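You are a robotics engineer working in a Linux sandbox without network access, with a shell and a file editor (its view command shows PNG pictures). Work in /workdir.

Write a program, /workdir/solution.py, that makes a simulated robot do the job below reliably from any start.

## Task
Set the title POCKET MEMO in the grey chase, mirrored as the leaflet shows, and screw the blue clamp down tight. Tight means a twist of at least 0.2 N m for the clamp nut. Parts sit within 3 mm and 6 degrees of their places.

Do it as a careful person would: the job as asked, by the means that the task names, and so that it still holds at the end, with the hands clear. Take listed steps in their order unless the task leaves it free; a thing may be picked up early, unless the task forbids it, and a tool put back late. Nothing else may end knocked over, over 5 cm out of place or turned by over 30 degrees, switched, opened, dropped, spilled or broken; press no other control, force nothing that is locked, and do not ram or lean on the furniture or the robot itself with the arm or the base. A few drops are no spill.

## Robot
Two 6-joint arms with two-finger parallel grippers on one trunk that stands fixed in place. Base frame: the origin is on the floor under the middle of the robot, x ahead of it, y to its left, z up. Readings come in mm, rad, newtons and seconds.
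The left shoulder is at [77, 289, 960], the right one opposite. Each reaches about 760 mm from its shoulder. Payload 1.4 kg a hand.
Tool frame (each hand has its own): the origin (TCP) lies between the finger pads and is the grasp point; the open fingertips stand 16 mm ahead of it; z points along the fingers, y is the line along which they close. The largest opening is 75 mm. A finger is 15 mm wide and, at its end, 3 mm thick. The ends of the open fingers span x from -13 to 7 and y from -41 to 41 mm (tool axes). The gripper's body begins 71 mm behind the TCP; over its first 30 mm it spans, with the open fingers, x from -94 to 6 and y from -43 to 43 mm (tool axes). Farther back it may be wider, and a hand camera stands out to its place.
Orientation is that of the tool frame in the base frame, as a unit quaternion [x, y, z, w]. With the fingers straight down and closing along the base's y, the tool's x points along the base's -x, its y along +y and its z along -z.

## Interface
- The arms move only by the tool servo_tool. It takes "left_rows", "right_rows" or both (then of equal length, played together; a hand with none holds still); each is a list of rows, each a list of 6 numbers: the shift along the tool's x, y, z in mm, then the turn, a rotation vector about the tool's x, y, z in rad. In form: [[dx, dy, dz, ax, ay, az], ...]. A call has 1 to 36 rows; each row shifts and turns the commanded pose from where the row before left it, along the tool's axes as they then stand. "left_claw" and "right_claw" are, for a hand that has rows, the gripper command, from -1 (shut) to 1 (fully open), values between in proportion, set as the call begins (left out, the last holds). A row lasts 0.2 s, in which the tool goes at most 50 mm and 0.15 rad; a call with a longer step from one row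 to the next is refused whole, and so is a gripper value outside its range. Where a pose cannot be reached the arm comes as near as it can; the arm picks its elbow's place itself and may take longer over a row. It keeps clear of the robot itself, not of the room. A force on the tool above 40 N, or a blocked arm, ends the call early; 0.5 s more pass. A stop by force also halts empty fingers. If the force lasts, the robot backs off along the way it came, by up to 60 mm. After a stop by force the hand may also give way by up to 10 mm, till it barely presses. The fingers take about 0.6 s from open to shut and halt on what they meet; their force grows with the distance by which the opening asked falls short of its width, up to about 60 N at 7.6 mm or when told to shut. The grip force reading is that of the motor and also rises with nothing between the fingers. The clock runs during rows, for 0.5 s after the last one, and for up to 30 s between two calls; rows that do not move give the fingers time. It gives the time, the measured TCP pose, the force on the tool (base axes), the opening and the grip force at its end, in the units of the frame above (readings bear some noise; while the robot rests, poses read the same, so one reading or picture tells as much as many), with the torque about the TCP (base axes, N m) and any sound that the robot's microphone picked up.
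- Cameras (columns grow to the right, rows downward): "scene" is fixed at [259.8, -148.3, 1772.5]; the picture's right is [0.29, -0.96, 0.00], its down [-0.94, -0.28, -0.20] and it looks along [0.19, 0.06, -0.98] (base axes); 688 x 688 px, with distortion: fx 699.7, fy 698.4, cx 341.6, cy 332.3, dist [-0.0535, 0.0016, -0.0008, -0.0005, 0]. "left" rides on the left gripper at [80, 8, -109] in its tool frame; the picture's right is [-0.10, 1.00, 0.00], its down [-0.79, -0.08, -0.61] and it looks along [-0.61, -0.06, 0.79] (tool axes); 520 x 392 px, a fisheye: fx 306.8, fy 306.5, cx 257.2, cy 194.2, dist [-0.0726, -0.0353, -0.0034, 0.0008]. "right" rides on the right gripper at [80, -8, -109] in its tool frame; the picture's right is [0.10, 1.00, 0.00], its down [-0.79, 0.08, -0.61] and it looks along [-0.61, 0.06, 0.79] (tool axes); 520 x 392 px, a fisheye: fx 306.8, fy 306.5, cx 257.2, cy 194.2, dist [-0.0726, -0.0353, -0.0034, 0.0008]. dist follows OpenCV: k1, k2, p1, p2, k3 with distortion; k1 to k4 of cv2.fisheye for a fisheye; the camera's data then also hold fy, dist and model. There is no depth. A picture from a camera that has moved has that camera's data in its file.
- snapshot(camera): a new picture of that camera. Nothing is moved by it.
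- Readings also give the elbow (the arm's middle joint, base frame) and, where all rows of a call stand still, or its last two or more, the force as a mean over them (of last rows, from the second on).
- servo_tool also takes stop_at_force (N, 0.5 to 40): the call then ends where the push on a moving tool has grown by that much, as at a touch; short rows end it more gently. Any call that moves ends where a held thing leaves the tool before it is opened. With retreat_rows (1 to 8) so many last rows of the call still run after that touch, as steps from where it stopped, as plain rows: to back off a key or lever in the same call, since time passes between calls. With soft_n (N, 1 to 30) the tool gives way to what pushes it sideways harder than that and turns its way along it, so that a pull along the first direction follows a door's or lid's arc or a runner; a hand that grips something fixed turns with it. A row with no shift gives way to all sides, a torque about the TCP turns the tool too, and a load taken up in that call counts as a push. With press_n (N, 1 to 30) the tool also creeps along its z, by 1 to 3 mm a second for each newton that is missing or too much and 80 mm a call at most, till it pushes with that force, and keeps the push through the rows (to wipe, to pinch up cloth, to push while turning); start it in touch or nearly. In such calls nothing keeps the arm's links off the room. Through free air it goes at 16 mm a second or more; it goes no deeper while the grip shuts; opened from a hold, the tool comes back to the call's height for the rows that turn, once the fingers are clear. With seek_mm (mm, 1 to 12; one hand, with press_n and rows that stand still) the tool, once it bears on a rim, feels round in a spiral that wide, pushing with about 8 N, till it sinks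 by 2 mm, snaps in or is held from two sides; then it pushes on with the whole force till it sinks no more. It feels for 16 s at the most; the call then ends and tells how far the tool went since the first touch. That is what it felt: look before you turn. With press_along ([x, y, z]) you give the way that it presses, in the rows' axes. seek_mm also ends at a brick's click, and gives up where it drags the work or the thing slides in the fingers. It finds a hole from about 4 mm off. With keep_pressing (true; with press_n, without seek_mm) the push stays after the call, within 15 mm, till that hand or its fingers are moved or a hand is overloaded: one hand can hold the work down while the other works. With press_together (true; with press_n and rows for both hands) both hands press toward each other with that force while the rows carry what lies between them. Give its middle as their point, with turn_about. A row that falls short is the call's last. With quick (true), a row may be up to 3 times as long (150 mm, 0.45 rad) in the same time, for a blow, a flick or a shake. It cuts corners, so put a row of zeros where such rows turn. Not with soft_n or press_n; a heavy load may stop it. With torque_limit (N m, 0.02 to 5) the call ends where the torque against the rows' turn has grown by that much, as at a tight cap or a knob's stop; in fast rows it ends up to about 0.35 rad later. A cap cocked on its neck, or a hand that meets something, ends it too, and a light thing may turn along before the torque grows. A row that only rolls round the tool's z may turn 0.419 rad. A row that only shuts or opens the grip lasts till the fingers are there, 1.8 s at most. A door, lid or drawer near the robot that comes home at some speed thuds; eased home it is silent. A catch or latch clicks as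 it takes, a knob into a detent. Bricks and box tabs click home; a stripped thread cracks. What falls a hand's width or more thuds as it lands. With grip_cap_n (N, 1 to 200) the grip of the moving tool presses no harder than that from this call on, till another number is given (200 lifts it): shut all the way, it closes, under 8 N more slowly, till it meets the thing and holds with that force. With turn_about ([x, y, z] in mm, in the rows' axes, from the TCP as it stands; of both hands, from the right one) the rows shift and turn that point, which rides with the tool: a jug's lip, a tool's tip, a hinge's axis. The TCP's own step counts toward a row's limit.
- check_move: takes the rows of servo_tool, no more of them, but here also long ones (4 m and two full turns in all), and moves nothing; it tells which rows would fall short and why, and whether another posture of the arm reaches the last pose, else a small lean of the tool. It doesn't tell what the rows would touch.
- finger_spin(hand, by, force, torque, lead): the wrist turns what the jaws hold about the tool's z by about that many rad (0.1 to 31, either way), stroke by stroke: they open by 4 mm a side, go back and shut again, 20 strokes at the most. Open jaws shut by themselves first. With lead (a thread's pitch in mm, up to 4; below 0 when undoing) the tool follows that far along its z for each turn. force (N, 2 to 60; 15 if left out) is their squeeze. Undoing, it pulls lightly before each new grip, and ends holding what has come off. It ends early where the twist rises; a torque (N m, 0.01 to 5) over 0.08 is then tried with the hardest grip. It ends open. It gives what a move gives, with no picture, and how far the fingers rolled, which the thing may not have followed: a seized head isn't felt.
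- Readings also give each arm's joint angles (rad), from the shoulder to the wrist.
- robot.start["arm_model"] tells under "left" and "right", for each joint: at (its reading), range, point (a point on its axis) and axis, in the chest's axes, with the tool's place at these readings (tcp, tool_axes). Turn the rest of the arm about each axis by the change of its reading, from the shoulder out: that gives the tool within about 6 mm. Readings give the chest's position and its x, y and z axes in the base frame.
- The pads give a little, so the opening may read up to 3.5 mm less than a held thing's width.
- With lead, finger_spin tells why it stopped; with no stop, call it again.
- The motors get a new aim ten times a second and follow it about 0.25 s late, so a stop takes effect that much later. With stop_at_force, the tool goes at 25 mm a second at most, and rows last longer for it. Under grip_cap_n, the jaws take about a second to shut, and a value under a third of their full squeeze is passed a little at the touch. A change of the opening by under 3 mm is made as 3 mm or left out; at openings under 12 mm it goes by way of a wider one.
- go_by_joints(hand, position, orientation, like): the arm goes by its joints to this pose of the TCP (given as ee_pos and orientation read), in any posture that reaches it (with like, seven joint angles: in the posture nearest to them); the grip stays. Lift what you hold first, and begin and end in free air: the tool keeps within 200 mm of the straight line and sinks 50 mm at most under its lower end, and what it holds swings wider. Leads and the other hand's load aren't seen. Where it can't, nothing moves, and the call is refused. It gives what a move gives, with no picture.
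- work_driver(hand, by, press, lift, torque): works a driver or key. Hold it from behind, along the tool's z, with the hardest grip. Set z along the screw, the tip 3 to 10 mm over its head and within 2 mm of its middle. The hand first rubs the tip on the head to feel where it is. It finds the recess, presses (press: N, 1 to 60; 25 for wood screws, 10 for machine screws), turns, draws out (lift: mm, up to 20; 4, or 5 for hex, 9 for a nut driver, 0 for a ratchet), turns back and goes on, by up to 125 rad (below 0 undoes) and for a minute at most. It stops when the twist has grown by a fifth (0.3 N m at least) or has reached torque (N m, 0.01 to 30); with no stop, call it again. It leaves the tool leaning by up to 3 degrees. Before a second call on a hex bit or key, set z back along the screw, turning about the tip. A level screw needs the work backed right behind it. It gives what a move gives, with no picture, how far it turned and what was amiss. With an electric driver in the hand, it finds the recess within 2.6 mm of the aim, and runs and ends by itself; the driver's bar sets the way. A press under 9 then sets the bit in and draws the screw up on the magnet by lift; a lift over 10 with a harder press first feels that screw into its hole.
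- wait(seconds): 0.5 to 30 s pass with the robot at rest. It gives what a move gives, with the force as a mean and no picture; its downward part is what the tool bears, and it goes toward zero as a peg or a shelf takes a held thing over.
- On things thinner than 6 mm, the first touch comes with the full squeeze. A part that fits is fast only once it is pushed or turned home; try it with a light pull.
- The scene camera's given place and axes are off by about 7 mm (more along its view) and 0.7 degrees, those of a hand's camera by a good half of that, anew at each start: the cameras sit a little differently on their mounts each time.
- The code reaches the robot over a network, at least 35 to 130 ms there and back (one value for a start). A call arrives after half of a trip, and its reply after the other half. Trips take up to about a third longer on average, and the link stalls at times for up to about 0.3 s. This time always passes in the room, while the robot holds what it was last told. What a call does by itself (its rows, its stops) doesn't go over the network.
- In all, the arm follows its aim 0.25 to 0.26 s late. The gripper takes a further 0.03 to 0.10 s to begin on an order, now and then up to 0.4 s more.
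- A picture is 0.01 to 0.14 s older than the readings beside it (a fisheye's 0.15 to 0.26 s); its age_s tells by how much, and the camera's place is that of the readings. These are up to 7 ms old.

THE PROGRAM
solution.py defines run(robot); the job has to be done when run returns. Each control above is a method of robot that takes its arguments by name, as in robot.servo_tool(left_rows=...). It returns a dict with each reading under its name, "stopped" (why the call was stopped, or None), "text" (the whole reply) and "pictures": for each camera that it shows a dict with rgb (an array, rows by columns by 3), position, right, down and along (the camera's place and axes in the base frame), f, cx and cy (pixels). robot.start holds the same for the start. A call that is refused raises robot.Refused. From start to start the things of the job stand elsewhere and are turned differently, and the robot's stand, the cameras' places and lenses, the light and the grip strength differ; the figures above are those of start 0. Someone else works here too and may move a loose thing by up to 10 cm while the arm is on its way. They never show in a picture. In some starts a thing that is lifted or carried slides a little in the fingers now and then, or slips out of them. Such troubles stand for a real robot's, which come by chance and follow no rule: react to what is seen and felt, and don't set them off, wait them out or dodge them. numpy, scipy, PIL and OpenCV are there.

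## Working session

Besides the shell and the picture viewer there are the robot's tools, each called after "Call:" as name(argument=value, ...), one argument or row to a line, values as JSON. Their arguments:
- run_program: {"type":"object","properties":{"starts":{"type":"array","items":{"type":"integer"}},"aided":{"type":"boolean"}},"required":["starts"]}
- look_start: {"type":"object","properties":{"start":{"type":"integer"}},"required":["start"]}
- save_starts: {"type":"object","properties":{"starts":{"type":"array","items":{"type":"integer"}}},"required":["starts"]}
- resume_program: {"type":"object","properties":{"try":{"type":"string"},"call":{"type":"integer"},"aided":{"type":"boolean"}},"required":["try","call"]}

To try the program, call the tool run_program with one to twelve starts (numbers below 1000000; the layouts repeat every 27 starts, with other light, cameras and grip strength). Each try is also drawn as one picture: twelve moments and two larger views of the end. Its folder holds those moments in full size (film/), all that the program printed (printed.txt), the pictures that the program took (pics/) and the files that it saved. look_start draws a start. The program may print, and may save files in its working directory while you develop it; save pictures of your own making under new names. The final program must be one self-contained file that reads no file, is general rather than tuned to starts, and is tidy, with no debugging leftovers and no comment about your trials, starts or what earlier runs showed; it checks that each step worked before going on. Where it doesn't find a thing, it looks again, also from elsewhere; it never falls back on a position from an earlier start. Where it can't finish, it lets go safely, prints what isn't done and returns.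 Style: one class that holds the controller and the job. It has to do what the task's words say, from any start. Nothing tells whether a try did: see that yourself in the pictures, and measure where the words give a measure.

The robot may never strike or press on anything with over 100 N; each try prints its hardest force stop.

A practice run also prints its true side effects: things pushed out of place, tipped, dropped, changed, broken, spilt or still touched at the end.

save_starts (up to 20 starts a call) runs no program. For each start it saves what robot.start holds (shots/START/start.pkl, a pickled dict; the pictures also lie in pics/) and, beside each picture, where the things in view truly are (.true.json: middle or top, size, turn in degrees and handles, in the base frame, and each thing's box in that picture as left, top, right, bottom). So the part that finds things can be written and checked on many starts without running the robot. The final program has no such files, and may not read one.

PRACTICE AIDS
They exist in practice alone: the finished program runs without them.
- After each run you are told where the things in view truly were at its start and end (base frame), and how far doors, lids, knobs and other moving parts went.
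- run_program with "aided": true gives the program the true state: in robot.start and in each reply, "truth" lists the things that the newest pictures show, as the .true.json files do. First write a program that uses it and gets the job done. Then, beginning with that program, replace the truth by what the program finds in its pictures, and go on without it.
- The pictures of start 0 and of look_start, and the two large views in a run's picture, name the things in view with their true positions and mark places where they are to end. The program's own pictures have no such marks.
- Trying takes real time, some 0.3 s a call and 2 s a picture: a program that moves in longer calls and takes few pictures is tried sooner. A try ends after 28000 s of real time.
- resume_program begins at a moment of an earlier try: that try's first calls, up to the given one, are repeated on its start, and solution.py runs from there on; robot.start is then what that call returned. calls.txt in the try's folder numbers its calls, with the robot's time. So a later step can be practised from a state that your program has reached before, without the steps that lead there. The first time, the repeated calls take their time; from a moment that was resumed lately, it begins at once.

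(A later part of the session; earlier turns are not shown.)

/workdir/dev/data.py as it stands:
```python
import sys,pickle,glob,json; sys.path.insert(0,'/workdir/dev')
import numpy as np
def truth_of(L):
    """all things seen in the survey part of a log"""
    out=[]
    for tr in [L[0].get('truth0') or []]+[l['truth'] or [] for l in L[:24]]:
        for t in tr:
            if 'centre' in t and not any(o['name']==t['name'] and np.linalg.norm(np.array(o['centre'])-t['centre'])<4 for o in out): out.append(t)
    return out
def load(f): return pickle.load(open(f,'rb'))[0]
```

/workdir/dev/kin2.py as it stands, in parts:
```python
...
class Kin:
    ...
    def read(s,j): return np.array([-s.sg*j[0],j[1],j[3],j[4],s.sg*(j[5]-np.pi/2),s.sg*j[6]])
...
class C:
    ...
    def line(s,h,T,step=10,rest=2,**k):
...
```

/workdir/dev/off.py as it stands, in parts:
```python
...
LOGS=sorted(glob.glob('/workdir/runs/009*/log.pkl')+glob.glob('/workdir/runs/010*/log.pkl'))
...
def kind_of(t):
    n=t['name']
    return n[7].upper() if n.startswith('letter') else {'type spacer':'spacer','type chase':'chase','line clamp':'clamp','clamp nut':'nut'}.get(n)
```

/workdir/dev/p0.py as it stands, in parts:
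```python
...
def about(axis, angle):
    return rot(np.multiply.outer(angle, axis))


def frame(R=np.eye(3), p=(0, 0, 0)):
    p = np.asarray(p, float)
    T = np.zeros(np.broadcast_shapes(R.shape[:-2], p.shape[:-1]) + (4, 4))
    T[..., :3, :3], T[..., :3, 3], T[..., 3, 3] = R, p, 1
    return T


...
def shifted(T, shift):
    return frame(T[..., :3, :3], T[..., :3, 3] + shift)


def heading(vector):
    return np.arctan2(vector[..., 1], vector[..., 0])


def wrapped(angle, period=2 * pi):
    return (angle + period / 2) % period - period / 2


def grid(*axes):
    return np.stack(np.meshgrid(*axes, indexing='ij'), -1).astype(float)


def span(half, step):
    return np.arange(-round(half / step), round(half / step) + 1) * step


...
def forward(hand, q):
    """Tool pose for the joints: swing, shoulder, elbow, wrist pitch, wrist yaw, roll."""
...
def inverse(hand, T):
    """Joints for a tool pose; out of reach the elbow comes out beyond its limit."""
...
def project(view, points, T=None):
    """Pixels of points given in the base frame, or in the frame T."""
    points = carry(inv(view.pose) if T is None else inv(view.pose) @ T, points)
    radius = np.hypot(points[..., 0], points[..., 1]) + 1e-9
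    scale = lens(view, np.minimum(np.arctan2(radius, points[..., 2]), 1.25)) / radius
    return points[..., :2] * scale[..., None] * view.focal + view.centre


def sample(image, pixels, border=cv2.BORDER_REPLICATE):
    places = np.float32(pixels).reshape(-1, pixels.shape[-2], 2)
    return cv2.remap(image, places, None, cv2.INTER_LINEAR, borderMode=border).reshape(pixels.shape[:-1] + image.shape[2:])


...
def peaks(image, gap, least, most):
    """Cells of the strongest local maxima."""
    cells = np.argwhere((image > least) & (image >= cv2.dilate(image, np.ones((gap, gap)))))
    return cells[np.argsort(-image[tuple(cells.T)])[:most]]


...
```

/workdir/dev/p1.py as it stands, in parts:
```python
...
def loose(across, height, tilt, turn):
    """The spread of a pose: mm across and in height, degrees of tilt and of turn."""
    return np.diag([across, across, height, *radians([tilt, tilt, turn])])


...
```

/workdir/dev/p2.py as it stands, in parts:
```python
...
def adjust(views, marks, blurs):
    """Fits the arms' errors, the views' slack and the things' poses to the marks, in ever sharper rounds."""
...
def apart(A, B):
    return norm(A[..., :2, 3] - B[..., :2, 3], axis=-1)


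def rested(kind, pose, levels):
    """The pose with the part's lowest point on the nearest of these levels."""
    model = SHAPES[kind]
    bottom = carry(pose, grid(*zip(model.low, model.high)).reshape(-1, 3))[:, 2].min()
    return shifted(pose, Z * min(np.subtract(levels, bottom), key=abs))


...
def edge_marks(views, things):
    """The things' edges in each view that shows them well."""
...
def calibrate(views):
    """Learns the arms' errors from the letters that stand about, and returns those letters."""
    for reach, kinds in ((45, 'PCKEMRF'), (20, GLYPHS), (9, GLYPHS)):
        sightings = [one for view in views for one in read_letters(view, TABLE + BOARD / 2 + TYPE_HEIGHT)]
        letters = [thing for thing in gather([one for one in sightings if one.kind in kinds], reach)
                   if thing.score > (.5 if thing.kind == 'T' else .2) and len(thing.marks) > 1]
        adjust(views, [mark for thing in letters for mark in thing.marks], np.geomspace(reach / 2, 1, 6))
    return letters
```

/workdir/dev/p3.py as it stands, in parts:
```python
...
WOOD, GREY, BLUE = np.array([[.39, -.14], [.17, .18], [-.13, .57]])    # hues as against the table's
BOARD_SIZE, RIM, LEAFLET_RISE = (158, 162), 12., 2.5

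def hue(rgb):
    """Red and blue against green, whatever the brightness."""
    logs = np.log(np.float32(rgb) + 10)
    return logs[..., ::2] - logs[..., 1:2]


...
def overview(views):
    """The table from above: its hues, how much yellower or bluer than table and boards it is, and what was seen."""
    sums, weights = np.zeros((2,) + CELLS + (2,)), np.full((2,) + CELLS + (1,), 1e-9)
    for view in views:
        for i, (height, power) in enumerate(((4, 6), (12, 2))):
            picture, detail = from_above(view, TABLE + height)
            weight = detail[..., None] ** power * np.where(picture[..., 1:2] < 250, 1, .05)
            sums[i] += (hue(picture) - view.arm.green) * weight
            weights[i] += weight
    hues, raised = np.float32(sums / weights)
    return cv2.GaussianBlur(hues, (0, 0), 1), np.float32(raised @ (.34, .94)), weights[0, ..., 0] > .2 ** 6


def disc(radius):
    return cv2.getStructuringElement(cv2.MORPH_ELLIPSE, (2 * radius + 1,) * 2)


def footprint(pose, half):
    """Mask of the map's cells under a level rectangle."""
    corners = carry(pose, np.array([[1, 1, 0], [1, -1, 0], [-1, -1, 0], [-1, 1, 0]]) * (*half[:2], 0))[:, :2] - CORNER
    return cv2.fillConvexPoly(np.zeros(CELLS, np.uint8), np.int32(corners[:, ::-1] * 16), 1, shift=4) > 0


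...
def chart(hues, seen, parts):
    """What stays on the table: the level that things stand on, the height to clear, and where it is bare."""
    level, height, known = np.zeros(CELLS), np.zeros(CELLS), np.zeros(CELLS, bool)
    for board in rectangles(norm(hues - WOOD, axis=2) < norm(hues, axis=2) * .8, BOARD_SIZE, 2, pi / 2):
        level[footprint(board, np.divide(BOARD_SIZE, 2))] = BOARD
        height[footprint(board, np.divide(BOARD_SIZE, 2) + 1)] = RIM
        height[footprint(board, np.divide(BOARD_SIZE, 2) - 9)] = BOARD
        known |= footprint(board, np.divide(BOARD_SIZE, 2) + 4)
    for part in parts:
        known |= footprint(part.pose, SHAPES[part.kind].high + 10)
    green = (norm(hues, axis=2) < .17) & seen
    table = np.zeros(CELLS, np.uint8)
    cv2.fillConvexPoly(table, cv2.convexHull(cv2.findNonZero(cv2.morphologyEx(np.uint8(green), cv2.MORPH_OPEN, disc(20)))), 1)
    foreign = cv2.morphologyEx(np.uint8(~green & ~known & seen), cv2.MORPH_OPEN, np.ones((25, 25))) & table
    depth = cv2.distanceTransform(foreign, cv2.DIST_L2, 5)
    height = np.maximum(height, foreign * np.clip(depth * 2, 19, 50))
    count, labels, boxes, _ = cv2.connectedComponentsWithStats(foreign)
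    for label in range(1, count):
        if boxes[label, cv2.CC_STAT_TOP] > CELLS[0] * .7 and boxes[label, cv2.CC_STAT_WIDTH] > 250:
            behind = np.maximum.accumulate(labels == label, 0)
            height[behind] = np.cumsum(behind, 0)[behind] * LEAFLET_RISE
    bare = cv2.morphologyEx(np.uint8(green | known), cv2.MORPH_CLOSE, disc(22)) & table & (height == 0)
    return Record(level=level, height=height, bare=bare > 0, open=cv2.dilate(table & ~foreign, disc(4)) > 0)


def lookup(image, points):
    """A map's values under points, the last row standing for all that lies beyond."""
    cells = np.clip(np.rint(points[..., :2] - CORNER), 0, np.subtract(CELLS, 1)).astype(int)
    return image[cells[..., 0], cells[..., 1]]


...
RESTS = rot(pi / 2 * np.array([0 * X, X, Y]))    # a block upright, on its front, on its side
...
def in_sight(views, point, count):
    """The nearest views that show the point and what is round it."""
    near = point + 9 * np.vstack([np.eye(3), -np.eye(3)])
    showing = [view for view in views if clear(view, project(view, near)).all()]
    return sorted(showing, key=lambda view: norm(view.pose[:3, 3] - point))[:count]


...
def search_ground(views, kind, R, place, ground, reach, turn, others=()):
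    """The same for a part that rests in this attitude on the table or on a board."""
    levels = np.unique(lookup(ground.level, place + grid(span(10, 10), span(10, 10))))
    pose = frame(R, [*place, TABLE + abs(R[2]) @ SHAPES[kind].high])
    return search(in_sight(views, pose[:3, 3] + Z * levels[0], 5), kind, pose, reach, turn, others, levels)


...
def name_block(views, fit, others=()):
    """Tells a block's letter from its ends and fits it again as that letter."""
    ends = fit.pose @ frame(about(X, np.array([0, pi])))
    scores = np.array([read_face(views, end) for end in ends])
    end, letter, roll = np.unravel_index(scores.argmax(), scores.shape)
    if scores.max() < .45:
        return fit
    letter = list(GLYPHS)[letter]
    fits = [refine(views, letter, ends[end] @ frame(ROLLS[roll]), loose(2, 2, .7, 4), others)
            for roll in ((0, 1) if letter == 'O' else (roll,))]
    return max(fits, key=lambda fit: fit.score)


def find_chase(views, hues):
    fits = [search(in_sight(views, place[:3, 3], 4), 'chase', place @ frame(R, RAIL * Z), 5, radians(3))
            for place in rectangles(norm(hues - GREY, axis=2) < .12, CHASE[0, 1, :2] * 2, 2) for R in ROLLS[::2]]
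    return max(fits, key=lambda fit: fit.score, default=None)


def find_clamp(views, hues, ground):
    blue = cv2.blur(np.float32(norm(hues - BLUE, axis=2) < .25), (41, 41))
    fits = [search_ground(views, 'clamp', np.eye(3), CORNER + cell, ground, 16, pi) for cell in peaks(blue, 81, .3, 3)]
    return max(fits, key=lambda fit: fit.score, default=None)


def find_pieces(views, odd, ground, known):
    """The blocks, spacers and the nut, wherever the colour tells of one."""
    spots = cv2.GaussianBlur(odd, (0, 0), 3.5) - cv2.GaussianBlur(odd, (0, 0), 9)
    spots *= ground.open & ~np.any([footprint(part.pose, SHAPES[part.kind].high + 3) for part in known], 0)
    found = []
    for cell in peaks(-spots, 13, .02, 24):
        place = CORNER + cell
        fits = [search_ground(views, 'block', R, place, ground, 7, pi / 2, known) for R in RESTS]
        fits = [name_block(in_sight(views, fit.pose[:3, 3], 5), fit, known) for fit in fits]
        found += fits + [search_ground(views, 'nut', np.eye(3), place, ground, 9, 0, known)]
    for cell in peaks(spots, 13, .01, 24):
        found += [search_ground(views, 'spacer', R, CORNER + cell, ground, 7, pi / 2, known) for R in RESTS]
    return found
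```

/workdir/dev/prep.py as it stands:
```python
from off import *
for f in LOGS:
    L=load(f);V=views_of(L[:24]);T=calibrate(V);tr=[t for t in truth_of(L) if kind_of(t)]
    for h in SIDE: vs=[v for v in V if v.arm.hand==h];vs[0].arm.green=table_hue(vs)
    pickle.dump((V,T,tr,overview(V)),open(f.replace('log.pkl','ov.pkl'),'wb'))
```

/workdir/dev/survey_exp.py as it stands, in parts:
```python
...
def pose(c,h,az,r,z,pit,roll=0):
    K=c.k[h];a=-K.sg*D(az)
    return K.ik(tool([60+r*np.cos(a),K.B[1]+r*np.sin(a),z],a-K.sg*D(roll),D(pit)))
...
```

View /workdir/v/a.png

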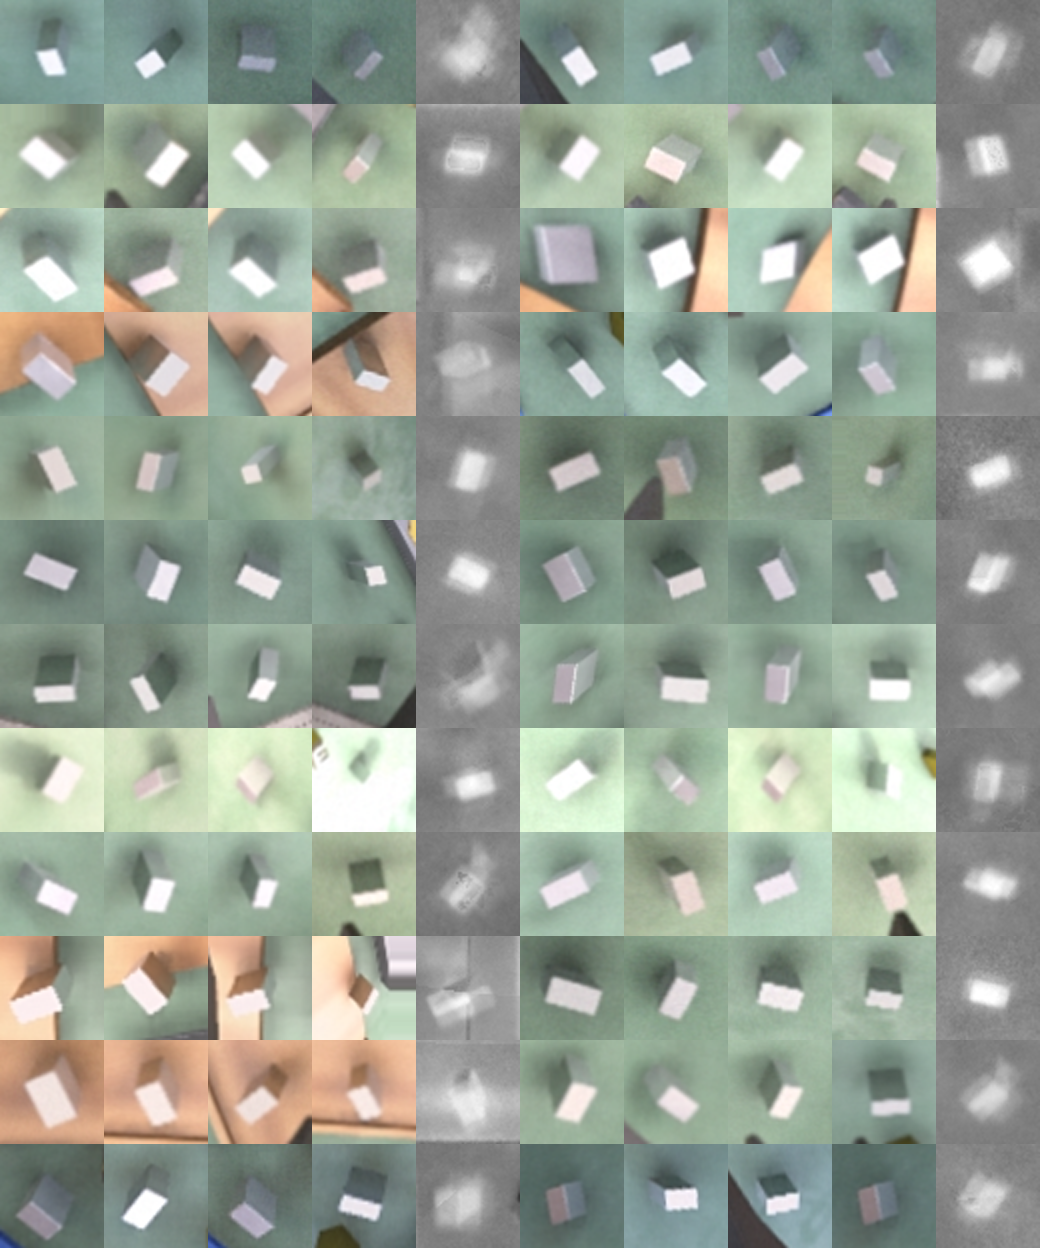

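```bash
cd /workdir/dev; python3 - <<'E'
s=open('p2.py').read()
s=s.replace('''np.geomspace(reach / 2, 1, 6))
    return letters
''','''np.geomspace(reach / 2, 1, 6))
    marks = edge_marks(views, letters)
    adjust(views, marks, (1, 1))
    heights, offsets = np.array([thing.pose[2, 3] - TYPE_HEIGHT / 2 for thing in letters]), span(5, .25)
    misses = abs(abs(heights - offsets[:, None] - TABLE - BOARD / 2) - BOARD / 2)
    offset = offsets[(np.minimum(misses, 2).sum(1) + (offsets / 3) ** 2).argmin()]
    for thing in letters:
        thing.guess = rested(thing.kind, shifted(thing.pose, -offset * Z), (TABLE, TABLE + BOARD))
        thing.spread = loose(10, .3 if abs(thing.guess[2, 3] + offset - thing.pose[2, 3]) < 2 else 5, .01, 10)
    adjust(views, marks, (1, 1))
    adjust(views, edge_marks(views, letters), (1, 1))
    return letters
''')
open('p2.py','w').write(s)
s=open('p3.py').read()
s=s.replace("np.float32(raised @ (.34, .94))","np.float32(raised @ PALE)")
s=s.replace("BOARD_SIZE, RIM,","PALE = np.array([.34, .94])    # away from both table and wood: brass lies below zero, steel above\nBOARD_SIZE, RIM,")
s=s.replace("""    depth = cv2.distanceTransform(foreign, cv2.DIST_L2, 5)
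""","""    for contour in cv2.findContours(cv2.dilate(foreign, disc(6)), cv2.RETR_EXTERNAL, cv2.CHAIN_APPROX_SIMPLE)[0]:
        foreign |= cv2.erode(cv2.fillConvexPoly(0 * foreign, cv2.convexHull(contour), 1), disc(6)) & ~known
    depth = cv2.distanceTransform(foreign, cv2.DIST_L2, 5)
""")
s=s.replace("""cv2.blur(np.float32(norm(hues - BLUE, axis=2) < .25), (41, 41))""","""cv2.GaussianBlur(np.float32(norm(hues - BLUE, axis=2) < .25), (0, 0), 25)""").replace("peaks(blue, 81, .3, 3)","peaks(blue, 81, .15, 3)")
i=s.index('def find_pieces')
s=s[:i]+'''def paleness(fit):
    """How pale the part's top looks in each view of a fit."""
    R, half = fit.pose[:3, :3], SHAPES[fit.kind].high
    upward = np.round(R[2]) * half
    points = upward + grid(*[(-.6, 0, .6)] * 3).reshape(-1, 3) * (half - abs(upward))
    hues = [hue(sample(mark.view.rgb, project(mark.view, points, fit.pose))) - mark.view.arm.green for mark in fit.marks]
    return np.reshape(hues, (-1, 2)) @ PALE


def find_pieces(views, odd, ground, known):
    """The blocks, spacers and the nut, wherever the colour tells of one, the likeliest first."""
    spots = odd - (cv2.medianBlur(np.uint8(np.clip(odd * 200 + 128, 0, 255)), 51) - 128.) / 200
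    taken = np.any([footprint(part.pose, SHAPES[part.kind].high + 4) for part in known], 0)
    spots = cv2.GaussianBlur(spots * (ground.open & ~taken), (0, 0), 3.5)
    found = []
    for cell in peaks(-spots, 13, .045, 22):
        fits = [search_ground(views, 'block', R, CORNER + cell, ground, 8, pi / 2, known) for R in RESTS]
        fits = [name_block(in_sight(views, fit.pose[:3, 3], 5), fit, known) for fit in fits]
        for fit in fits + [search_ground(views, 'nut', np.eye(3), CORNER + cell, ground, 10, 0, known)]:
            fit.score += .2 * (fit.kind in GLYPHS) + min(-lookup(spots, fit.pose[:3, 3]), .2)
            found.append(fit)
    for cell in peaks(spots, 13, .025, 14):
        for fit in (search_ground(views, 'spacer', R, CORNER + cell, ground, 11, pi / 2, known) for R in RESTS):
            if fit.marks:
                fit.score += .6 * np.mean(abs(paleness(fit) - .16) < .1) - .3
                found.append(fit)
    return sorted(found, key=lambda fit: -fit.score)
'''
open('p3.py','w').write(s)
E
python3 prep.py
cat > a.py <<'E'
from off import *
for f in LOGS:
    V,T,tr,(hu,odd,seen)=pickle.load(open(f.replace('log.pkl','ov.pkl'),'rb'))
    t1=time.time();ch=find_chase(V,hu);kn=[ch] if ch else [];g=chart(hu,seen,kn);cl=find_clamp(V,hu,g);kn+=[cl];g=chart(hu,seen,kn);t2=time.time()
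    F=find_pieces(V,odd,g,kn)+kn;t3=time.time();keep=[]
    for t in sorted(F,key=lambda t:-t.score):
        if t.score>.35 and all(apart(t.pose,k.pose)>14 for k in keep): keep.append(t)
    s='';lo=[];dz=[]
    for t in keep:
        c=[u for u in tr if norm(np.array(u['centre'][:2])-t.pose[:2,3])<9]
        if not c: s+=' ?%s%.2f'%(t.kind,t.score)+str(t.pose[:2,3].round())*int(t.score>.5);continue
        u=c[0];tr.remove(u);up=np.degrees(np.arccos(t.pose[2,2]));dy=wrapped(np.degrees(heading(t.pose[:3,0]))-u['yaw'],180 if t.kind in('O','spacer') else 360)
        if t.kind!=kind_of(u) or abs(up-u['tilt'])>10 or (u['tilt']<5 and t.kind!='nut' and abs(dy)>6) or (t.kind!='chase' and abs(t.pose[2,3]-u['centre'][2])>4): s+=' [%s t%d->%s t%d dz%.0f %.2f]'%(kind_of(u),u['tilt'],t.kind,up,t.pose[2,3]-u['centre'][2],t.score)
        else: lo.append((round(float(t.score),2),t.kind))
    print(f[-11:-8],*['%s%.2f'%(k,x) for x,k in sorted(lo)[:4]],'|',s,'MISS',[kind_of(u) for u in tr])
E
python3 a.py
```

```text
108 chase0.54 clamp0.58 nut0.62 M0.75 |  [C t90->block t90 dz-0 0.86] ?spacer0.66[406. 458.] ?spacer0.62[ 180. -340.] ?spacer0.56[255. 523.] ?spacer0.55[406. 245.] ?spacer0.52[399. 299.] ?spacer0.52[589. 244.] ?block0.47 ?P0.44 ?spacer0.36 ?spacer0.36 MISS []
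111 clamp0.44 chase0.53 nut0.73 spacer0.75 |  ?spacer0.92[ 178. -515.] [O t90->block t89 dz0 0.71] [O t90->block t90 dz1 0.67] ?spacer0.63[352. 247.] ?spacer0.59[540. 248.] ?nut0.59[281. 566.] ?spacer0.58[353. 282.] ?spacer0.57[357. 457.] ?block0.49 ?block0.48 ?P0.47 ?block0.47 ?F0.44 ?spacer0.43 ?F0.42 ?spacer0.40 ?spacer0.37 MISS []
113 chase0.46 clamp0.60 nut0.73 spacer0.73 |  ?spacer0.73[357. 393.] ?spacer0.72[536. 397.] ?spacer0.65[344. 444.] ?spacer0.63[348. 541.] ?spacer0.56[700. 347.] ?spacer0.54[717. -57.] ?spacer0.50 ?spacer0.49 ?spacer0.37 MISS []
115 chase0.51 clamp0.66 nut0.83 spacer0.83 |  [T t90->block t90 dz0 0.84] ?spacer0.71[616. -43.] ?spacer0.67[357. 504.] ?spacer0.65[354. 295.] ?spacer0.61[ 679. -215.] ?spacer0.55[199. 578.] ?spacer0.55[666. 186.] ?spacer0.50 ?spacer0.43 ?block0.40 ?spacer0.38 ?block0.37 MISS []
118 chase0.38 clamp0.66 spacer0.71 nut0.75 |  ?spacer0.68[355. 295.] [O t90->block t90 dz-0 0.68] ?spacer0.64[358. 508.] ?spacer0.59[ 668. -136.] ?spacer0.54[356. 330.] ?spacer0.48 ?P0.46 ?block0.43 ?block0.42 ?block0.39 ?block0.38 MISS []
120 chase0.44 clamp0.69 spacer0.85 spacer0.89 |  [O t90->block t90 dz-0 0.81] ?spacer0.79[360. 612.] ?spacer0.68[534. 397.] ?spacer0.67[355. 393.] ?spacer0.64[694. 292.] ?spacer0.60[ 680. -109.] ?spacer0.59[354. 432.] ?spacer0.51[ 204. -370.] ?spacer0.50 [nut t37->nut t0 dz-6 0.45] ?spacer0.37 MISS []
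123 chase0.49 nut0.58 clamp0.66 spacer0.80 |  ?spacer0.71[357. 508.] [T t90->block t89 dz1 0.69] ?spacer0.67[207. 573.] ?spacer0.64[355. 297.] ?spacer0.60[ 691. -150.] ?spacer0.60[685. 257.] ?nut0.57[266. 626.] ?spacer0.54[200. 599.] ?block0.54[282. 602.] ?spacer0.54[348. 348.] ?block0.46 ?spacer0.42 ?block0.40 MISS []
125 nut0.41 chase0.47 clamp0.56 O0.74 |  ?R0.83[495. 231.] [O t90->block t89 dz0 0.73] ?spacer0.70[355. 342.] ?block0.65[279. 628.] ?spacer0.61[652. 303.] ?spacer0.60[198. 322.] ?spacer0.56[539. 351.] ?spacer0.53[355. 484.] ?spacer0.45 ?F0.42 ?block0.41 MISS []
130 chase0.47 clamp0.62 nut0.65 spacer0.74 |  ?spacer0.75[355. 394.] [P t90->block t89 dz0 0.65] ?spacer0.64[535. 396.] ?spacer0.59[348. 426.] ?spacer0.56[345. 468.] ?spacer0.53[ 208. -365.] ?spacer0.46 ?spacer0.44 ?block0.40 ?spacer0.40 ?F0.35 MISS []
132 chase0.51 clamp0.64 nut0.74 spacer0.79 |  ?spacer0.85[345. 408.] ?spacer0.77[356. 341.] [M t90->block t89 dz1 0.73] ?spacer0.67[283. 606.] ?spacer0.66[352. 387.] ?spacer0.63[540. 347.] ?spacer0.54[ 676. -283.] ?spacer0.51[ 225. -415.] ?spacer0.46 ?block0.45 ?block0.43 ?block0.42 ?spacer0.39 ?spacer0.38 ?spacer0.36 MISS []
133 chase0.46 clamp0.48 nut0.66 spacer0.73 |  [T t90->block t90 dz0 0.88] [E t90->E t0 dz7 0.65] ?spacer0.65[354. 601.] ?spacer0.63[699. 344.] ?spacer0.59[663. -69.] ?spacer0.57[354. 441.] ?spacer0.54[337. 611.] ?spacer0.49 ?spacer0.46 ?F0.46 ?spacer0.40 ?spacer0.37 MISS []
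134 chase0.55 clamp0.72 nut0.80 M0.88 |  [T t90->block t89 dz-0 0.88] ?spacer0.62[353. 293.] ?spacer0.61[359. 506.] ?P0.56[350. 419.] ?spacer0.54[ 705. -330.] ?spacer0.53[538. 298.] ?block0.45 ?spacer0.44 ?spacer0.43 ?spacer0.42 ?spacer0.42 ?block0.37 ?spacer0.35 MISS []
138 clamp0.44 chase0.48 nut0.72 spacer0.74 |  ?spacer0.72[ 177. -512.] [O t90->block t89 dz0 0.72] ?spacer0.65[357. 243.] ?spacer0.63[539. 248.] ?spacer0.61[356. 456.] [O t90->block t89 dz0 0.60] ?block0.59[286. 544.] ?spacer0.55[205. 520.] ?block0.53[272. 535.] ?F0.52[561. 393.] ?block0.47 ?P0.44 ?spacer0.40 ?spacer0.40 ?spacer0.36 ?spacer0.36 MISS []
142 chase0.50 clamp0.75 O0.87 nut0.87 |  [T t90->block t90 dz0 0.82] ?spacer0.79[613. -93.] ?spacer0.67[356. 506.] ?spacer0.65[210. 551.] ?spacer0.64[355. 295.] ?spacer0.60[618. -40.] ?spacer0.54[348. 347.] ?spacer0.51[356. 330.] ?spacer0.45 ?block0.45 ?block0.42 MISS []
159 chase0.50 clamp0.65 nut0.79 spacer0.85 |  ?spacer0.76[356. 341.] [M t90->block t90 dz1 0.72] ?spacer0.66[ 231. -415.] ?spacer0.65[278. 600.] ?spacer0.64[352. 594.] ?spacer0.61[686. 117.] ?spacer0.60[353. 381.] ?spacer0.54[ 675. -282.] ?spacer0.52[538. 346.] ?block0.46 ?block0.42 ?spacer0.41 MISS []
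```

```bash
cd /workdir/dev; python3 - <<'E'
s=open('p3.py').read()
s=s.replace('''    spots = odd - (cv2.medianBlur(np.uint8(np.clip(odd * 200 + 128, 0, 255)), 51) - 128.) / 200
    taken = np.any([footprint(part.pose, SHAPES[part.kind].high + 4) for part in known], 0)
    spots = cv2.GaussianBlur(spots * (ground.open & ~taken), (0, 0), 3.5)
    found = []
    for cell in peaks(-spots, 13, .045, 22):''','''    taken = np.any([footprint(part.pose, SHAPES[part.kind].high + 4) for part in known], 0)
    brass, steel = (specks(sign * odd) * (ground.open & ~taken) for sign in (-1, 1))
    found = []
    for cell in peaks(brass, 13, .04, 22):''').replace("min(-lookup(spots, fit.pose[:3, 3]), .2)","min(lookup(brass, fit.pose[:3, 3]), .2)").replace("peaks(spots, 13, .025, 14)","peaks(steel, 13, .02, 10)")
s=s.replace("- .3\n","- .4 + 2 * min(lookup(steel, fit.pose[:3, 3]), .08)\n")
s=s.replace('def find_pieces','''def specks(image):
    """What stands out of an image and is short in every direction."""
    image = cv2.GaussianBlur(image, (0, 0), 2)
    ends = np.rint(about(Z, np.arange(12) * pi / 12)[:, :2, 0] * 27).astype(int)
    lines = [cv2.line(np.zeros((55, 55), np.uint8), 27 - end, 27 + end, 1) for end in ends]
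    return cv2.GaussianBlur(image - np.max([cv2.morphologyEx(image, cv2.MORPH_OPEN, line) for line in lines], 0), (0, 0), 3)


def find_pieces''')
s=s.replace("if scores.max() < .45:","if scores.max() < .5:")
open('p3.py','w').write(s)
E
cp a.py tfind.py; python3 tfind.py; cat > a.py <<'E'
from off import *
for f in LOGS[:8]:
    L=load(f)
    for h in SIDE:
        Q=np.array([inverse(h,frame(Rotation.from_quat(l['last'][h+'_orientation']).as_matrix(),l['last'][h+'_ee_pos'])) for l in L[:24] if l['cam']==h]);C=np.array([l['qc'][h] for l in L[:24] if l['cam']==h])
        d=np.diff(C,axis=0);lag=(C-Q)[1:]*1e3
        print(f[-11:-8],h[0],' | '.join('%3.0f±%2.0f %3.0f±%2.0f'%tuple(x for sg in(1,-1) for a in [lag[sg*d[:,j]>.06,j]] for x in((a.mean(),a.std()) if len(a) else (0,0))) for j in range(6)))
E
python3 a.py
```

```text
108 chase0.54 clamp0.58 nut0.62 M0.76 |  [C t90->block t90 dz-0 0.86] ?P0.48 ?block0.45 ?spacer0.39 ?F0.39 ?block0.37 ?block0.37 MISS []
111 clamp0.44 chase0.53 nut0.73 spacer0.81 |  [O t90->block t89 dz0 0.71] [O t90->block t90 dz1 0.67] ?block0.57[286. 546.] ?spacer0.49 ?F0.43 ?nut0.42 ?block0.41 ?block0.38 ?block0.36 MISS []
113 chase0.46 clamp0.60 nut0.73 spacer0.79 |  ?spacer0.61[353. 650.] ?spacer0.47 ?spacer0.47 ?spacer0.38 MISS []
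115 chase0.51 clamp0.66 nut0.83 spacer0.86 |  [T t90->block t90 dz0 0.84] ?spacer0.51[200. 579.] ?block0.36 MISS []
118 chase0.38 clamp0.66 nut0.75 spacer0.77 |  [O t90->block t90 dz-0 0.68] ?spacer0.45 ?block0.39 ?block0.39 ?spacer0.38 MISS []
120 chase0.44 clamp0.69 spacer0.91 M0.94 |  [O t90->block t90 dz-0 0.81] [nut t37->nut t0 dz-6 0.44] MISS []
123 nut0.46 chase0.49 clamp0.66 spacer0.86 |  ?spacer0.77[200. 606.] [T t90->block t89 dz1 0.69] ?block0.59[261. 603.] ?spacer0.52[202. 270.] ?nut0.49 ?block0.48 ?block0.37 MISS []
125 nut0.45 chase0.47 clamp0.56 O0.74 |  ?R0.83[495. 231.] [O t90->block t89 dz0 0.73] ?spacer0.71[251. 575.] ?block0.65[279. 628.] ?spacer0.61[291. 577.] ?spacer0.54[201. 321.] ?spacer0.49 ?block0.37 ?block0.37 ?block0.37 MISS []
130 chase0.47 clamp0.62 nut0.66 spacer0.80 |  [P t90->block t89 dz0 0.65] ?spacer0.39 MISS []
132 chase0.51 clamp0.64 nut0.74 spacer0.85 |  [M t90->block t90 dz1 0.73] ?spacer0.73[251. 573.] ?block0.45 ?block0.39 MISS []
133 chase0.46 clamp0.48 nut0.66 spacer0.73 |  [T t90->block t90 dz0 0.88] [E t90->block t89 dz1 0.62] ?spacer0.38 MISS []
134 chase0.55 clamp0.72 nut0.80 M0.87 |  [T t90->block t89 dz-0 0.88] ?spacer0.54[300. 604.] ?spacer0.53[300. 541.] ?block0.47 ?spacer0.43 ?spacer0.42 ?spacer0.41 ?spacer0.36 MISS []
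138 clamp0.44 chase0.48 nut0.73 spacer0.80 |  [O t90->block t89 dz0 0.72] ?spacer0.64[363. 640.] ?block0.61[286. 546.] [O t90->block t89 dz0 0.60] ?block0.44 ?nut0.44 ?block0.42 ?spacer0.39 ?spacer0.38 ?block0.37 ?block0.37 MISS []
142 chase0.50 clamp0.75 O0.87 nut0.87 |  [T t90->block t90 dz0 0.82] ?spacer0.48 ?spacer0.42 ?nut0.40 ?block0.39 ?block0.39 ?block0.39 MISS []
159 chase0.50 clamp0.65 nut0.79 spacer0.92 |  [M t90->block t90 dz1 0.74] ?spacer0.70[348. 595.] ?block0.43 ?block0.38 MISS []
108 l  -2± 0  -8± 0 |  20± 6 -26± 6 |  11± 8 -14±12 |  11± 7 -10± 2 |   0± 0   0± 0 |  16± 0 -13± 1
108 r   0± 0  -4± 0 |  21± 5 -30± 7 |  16± 6 -13± 9 |  10± 5 -16± 8 |   0± 0   0± 0 |  11± 0 -14± 0
111 l   0± 0  -9± 0 |  23± 7 -25± 4 |  10± 4 -15±15 |  14± 5 -10± 3 |   0± 0   0± 0 |   9± 0 -11± 4
111 r   0± 0  -0± 0 |  18± 8 -25± 4 |   7± 5 -11±13 |  17± 5 -16± 6 |   0± 0   0± 0 |  10± 0 -12± 1
113 l  -0± 0  -4± 0 |  28±12 -17±13 |  -5±24 -22±29 |  16±13 -11±13 |   0± 0   0± 0 |   8± 0 -14± 0
113 r   0± 0  -1± 3 |  14± 8 -28±12 |   9±19  -1±14 |   8± 9 -18± 9 |   0± 0   0± 0 |  14± 0 -13± 5
115 l  -0± 0  -6± 0 |  22± 5 -24± 6 |   9± 5 -16± 9 |  14± 4 -18± 5 |   0± 0   0± 0 |  16± 0 -13± 0
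115 r   0± 0  -0± 0 |  24± 7 -28± 2 |  11± 4 -22±11 |  14± 2 -15± 4 |   0± 0   0± 0 |  11± 0 -13± 1
118 l   2± 0   0± 0 |  23± 4 -24± 6 |   6± 8 -18± 5 |  14± 7 -15± 3 |   0± 0   0± 0 |  13± 0 -11± 0
118 r   0± 0  -5± 0 |  24± 3 -29± 4 |  13± 3 -18± 6 |  14± 2 -14± 6 |   0± 0   0± 0 |  10± 0  -9± 2
120 l  -1± 0  -4± 0 |  21± 7 -25± 9 |  11±13 -17±17 |   7± 8 -12± 9 |   0± 0   0± 0 |  20± 0 -14± 2
120 r   0± 0  -2± 0 |  20± 7 -23± 6 |  -1±11  -6±15 |  14± 6  -9± 7 |   0± 0   0± 0 |  17± 0 -16± 3
123 l   0± 0  -8± 0 |  24± 1 -24± 4 |   8± 2 -14± 3 |  11± 4 -13± 4 |   0± 0   0± 0 |  16± 0 -14± 2
123 r   0± 0  -2± 0 |  18± 7 -28± 6 |  12± 9 -11±14 |  10± 7 -15± 7 |   0± 0   0± 0 |  10± 0 -12± 0
125 l   2± 0  -2± 0 |  18± 4 -22± 6 |   3±15 -11±11 |  14±10 -16±11 |   0± 0   0± 0 |  16± 0 -13± 1
125 r   0± 0  -4± 0 |  24± 7 -31± 7 |  17± 5 -20±13 |  10± 2 -13± 7 |   0± 0   0± 0 |  16± 0 -14± 1
```

```bash
cd /workdir/dev
cat > a.py <<'E'
from off import *
E=[]
for f in LOGS[:4]:
    for l in load(f)[:24]:
        h=l['cam'];j=l['last'][h+'_joint angles'];sg=SIDE[h];q=np.array([-sg*j[0],j[1],j[3],j[4],sg*(j[5]-pi/2),sg*j[6]]);p=l['pic']
        T=forward(h,q);M=inv(T)@frame(Rotation.from_matrix(np.array([p['right'],p['down'],p['along']]).T).as_matrix(),p['position'])
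        if h=='left': E.append(np.r_[T[:3,3]-l['last'][h+'_ee_pos'],M[:3,3],Rotation.from_matrix(M[:3,:3]).as_rotvec()*1e3])
E=np.array(E).reshape(4,12,-1);print(np.median(E,1));print(E.std(1));print(l['last']['text'])
E
python3 a.py; sed -n 1,12p ../runs/010_start138/calls.txt | cut -c1-200
```

```text
[[  -0.22    0.     -0.1    80.57    8.15 -109.03 -496.01 -546.89 1601.29]
 [  -0.05   -0.06   -0.08   79.83    7.38 -108.74 -495.69 -547.26 1602.77]
 [  -0.03   -0.15    0.04   79.68    8.32 -108.8  -497.42 -547.58 1601.62]
 [  -0.19   -0.1     0.11   80.73    8.42 -108.57 -496.83 -547.99 1600.52]]
[[0.27 0.21 0.22 0.28 0.4  0.16 0.96 1.05 0.49]
 [0.19 0.23 0.28 0.39 0.31 0.28 1.32 1.18 1.02]
 [0.28 0.21 0.29 0.62 0.42 0.35 2.91 2.64 1.18]
 [0.32 0.36 0.4  0.49 0.51 0.25 1.55 1.28 0.53]]
clock: 27.0
left_ee_pos: [511.7, 132.1, 839.1]
left_orientation: [0.791, 0.612, -0.003, -0.003]
left_wrist_force: [3.1, -0.1, -0.2]
left_mean force: [2.61, -1.42, -0.12]
left_torque: [0.01, 0.03, -0.02]
left_grip_width: 75.0
left_grasp_force: 0.2
left_joint angles: [0.445, 0.981, 0.0, 0.937, 1.23, 1.567, -1.382]
left_elbow: [276.1, 197.0, 1107.1]
right_ee_pos: [453.0, -301.2, 862.9]
right_orientation: [0.672, 0.74, -0.003, -0.005]
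right_wrist_force: [-1.2, -0.1, 1.1]
right_mean force: [-2.1, -0.13, -0.02]
right_torque: [0.03, 0.0, 0.04]
right_grip_width: 75.0
right_grasp_force: 0.2
right_joint angles: [-0.113, 0.572, 0.0, 1.557, 1.023, 1.569, 1.361]
right_elbow: [222.1, -317.9, 1182.0]
left joints allow a turn about the tool's z of: [0.524, -1.047]
right joints allow a turn about the tool's z of: [0.524, -3.491]
chest position: [0.0, -0.0, 960.0]
chest axes: [[1.0, 0.0, 0.0], [0.0, 1.0, 0.0], [0.0, 0.0, 1.0]]
1 4.0 s servo_tool
2 4.1 s snapshot
3 4.2 s snapshot
4 5.8 s servo_tool
5 5.8 s snapshot
6 5.9 s snapshot
7 7.3 s servo_tool
8 7.4 s snapshot
9 7.5 s snapshot
10 8.9 s servo_tool
11 9.0 s snapshot
12 9.1 s snapshot
```

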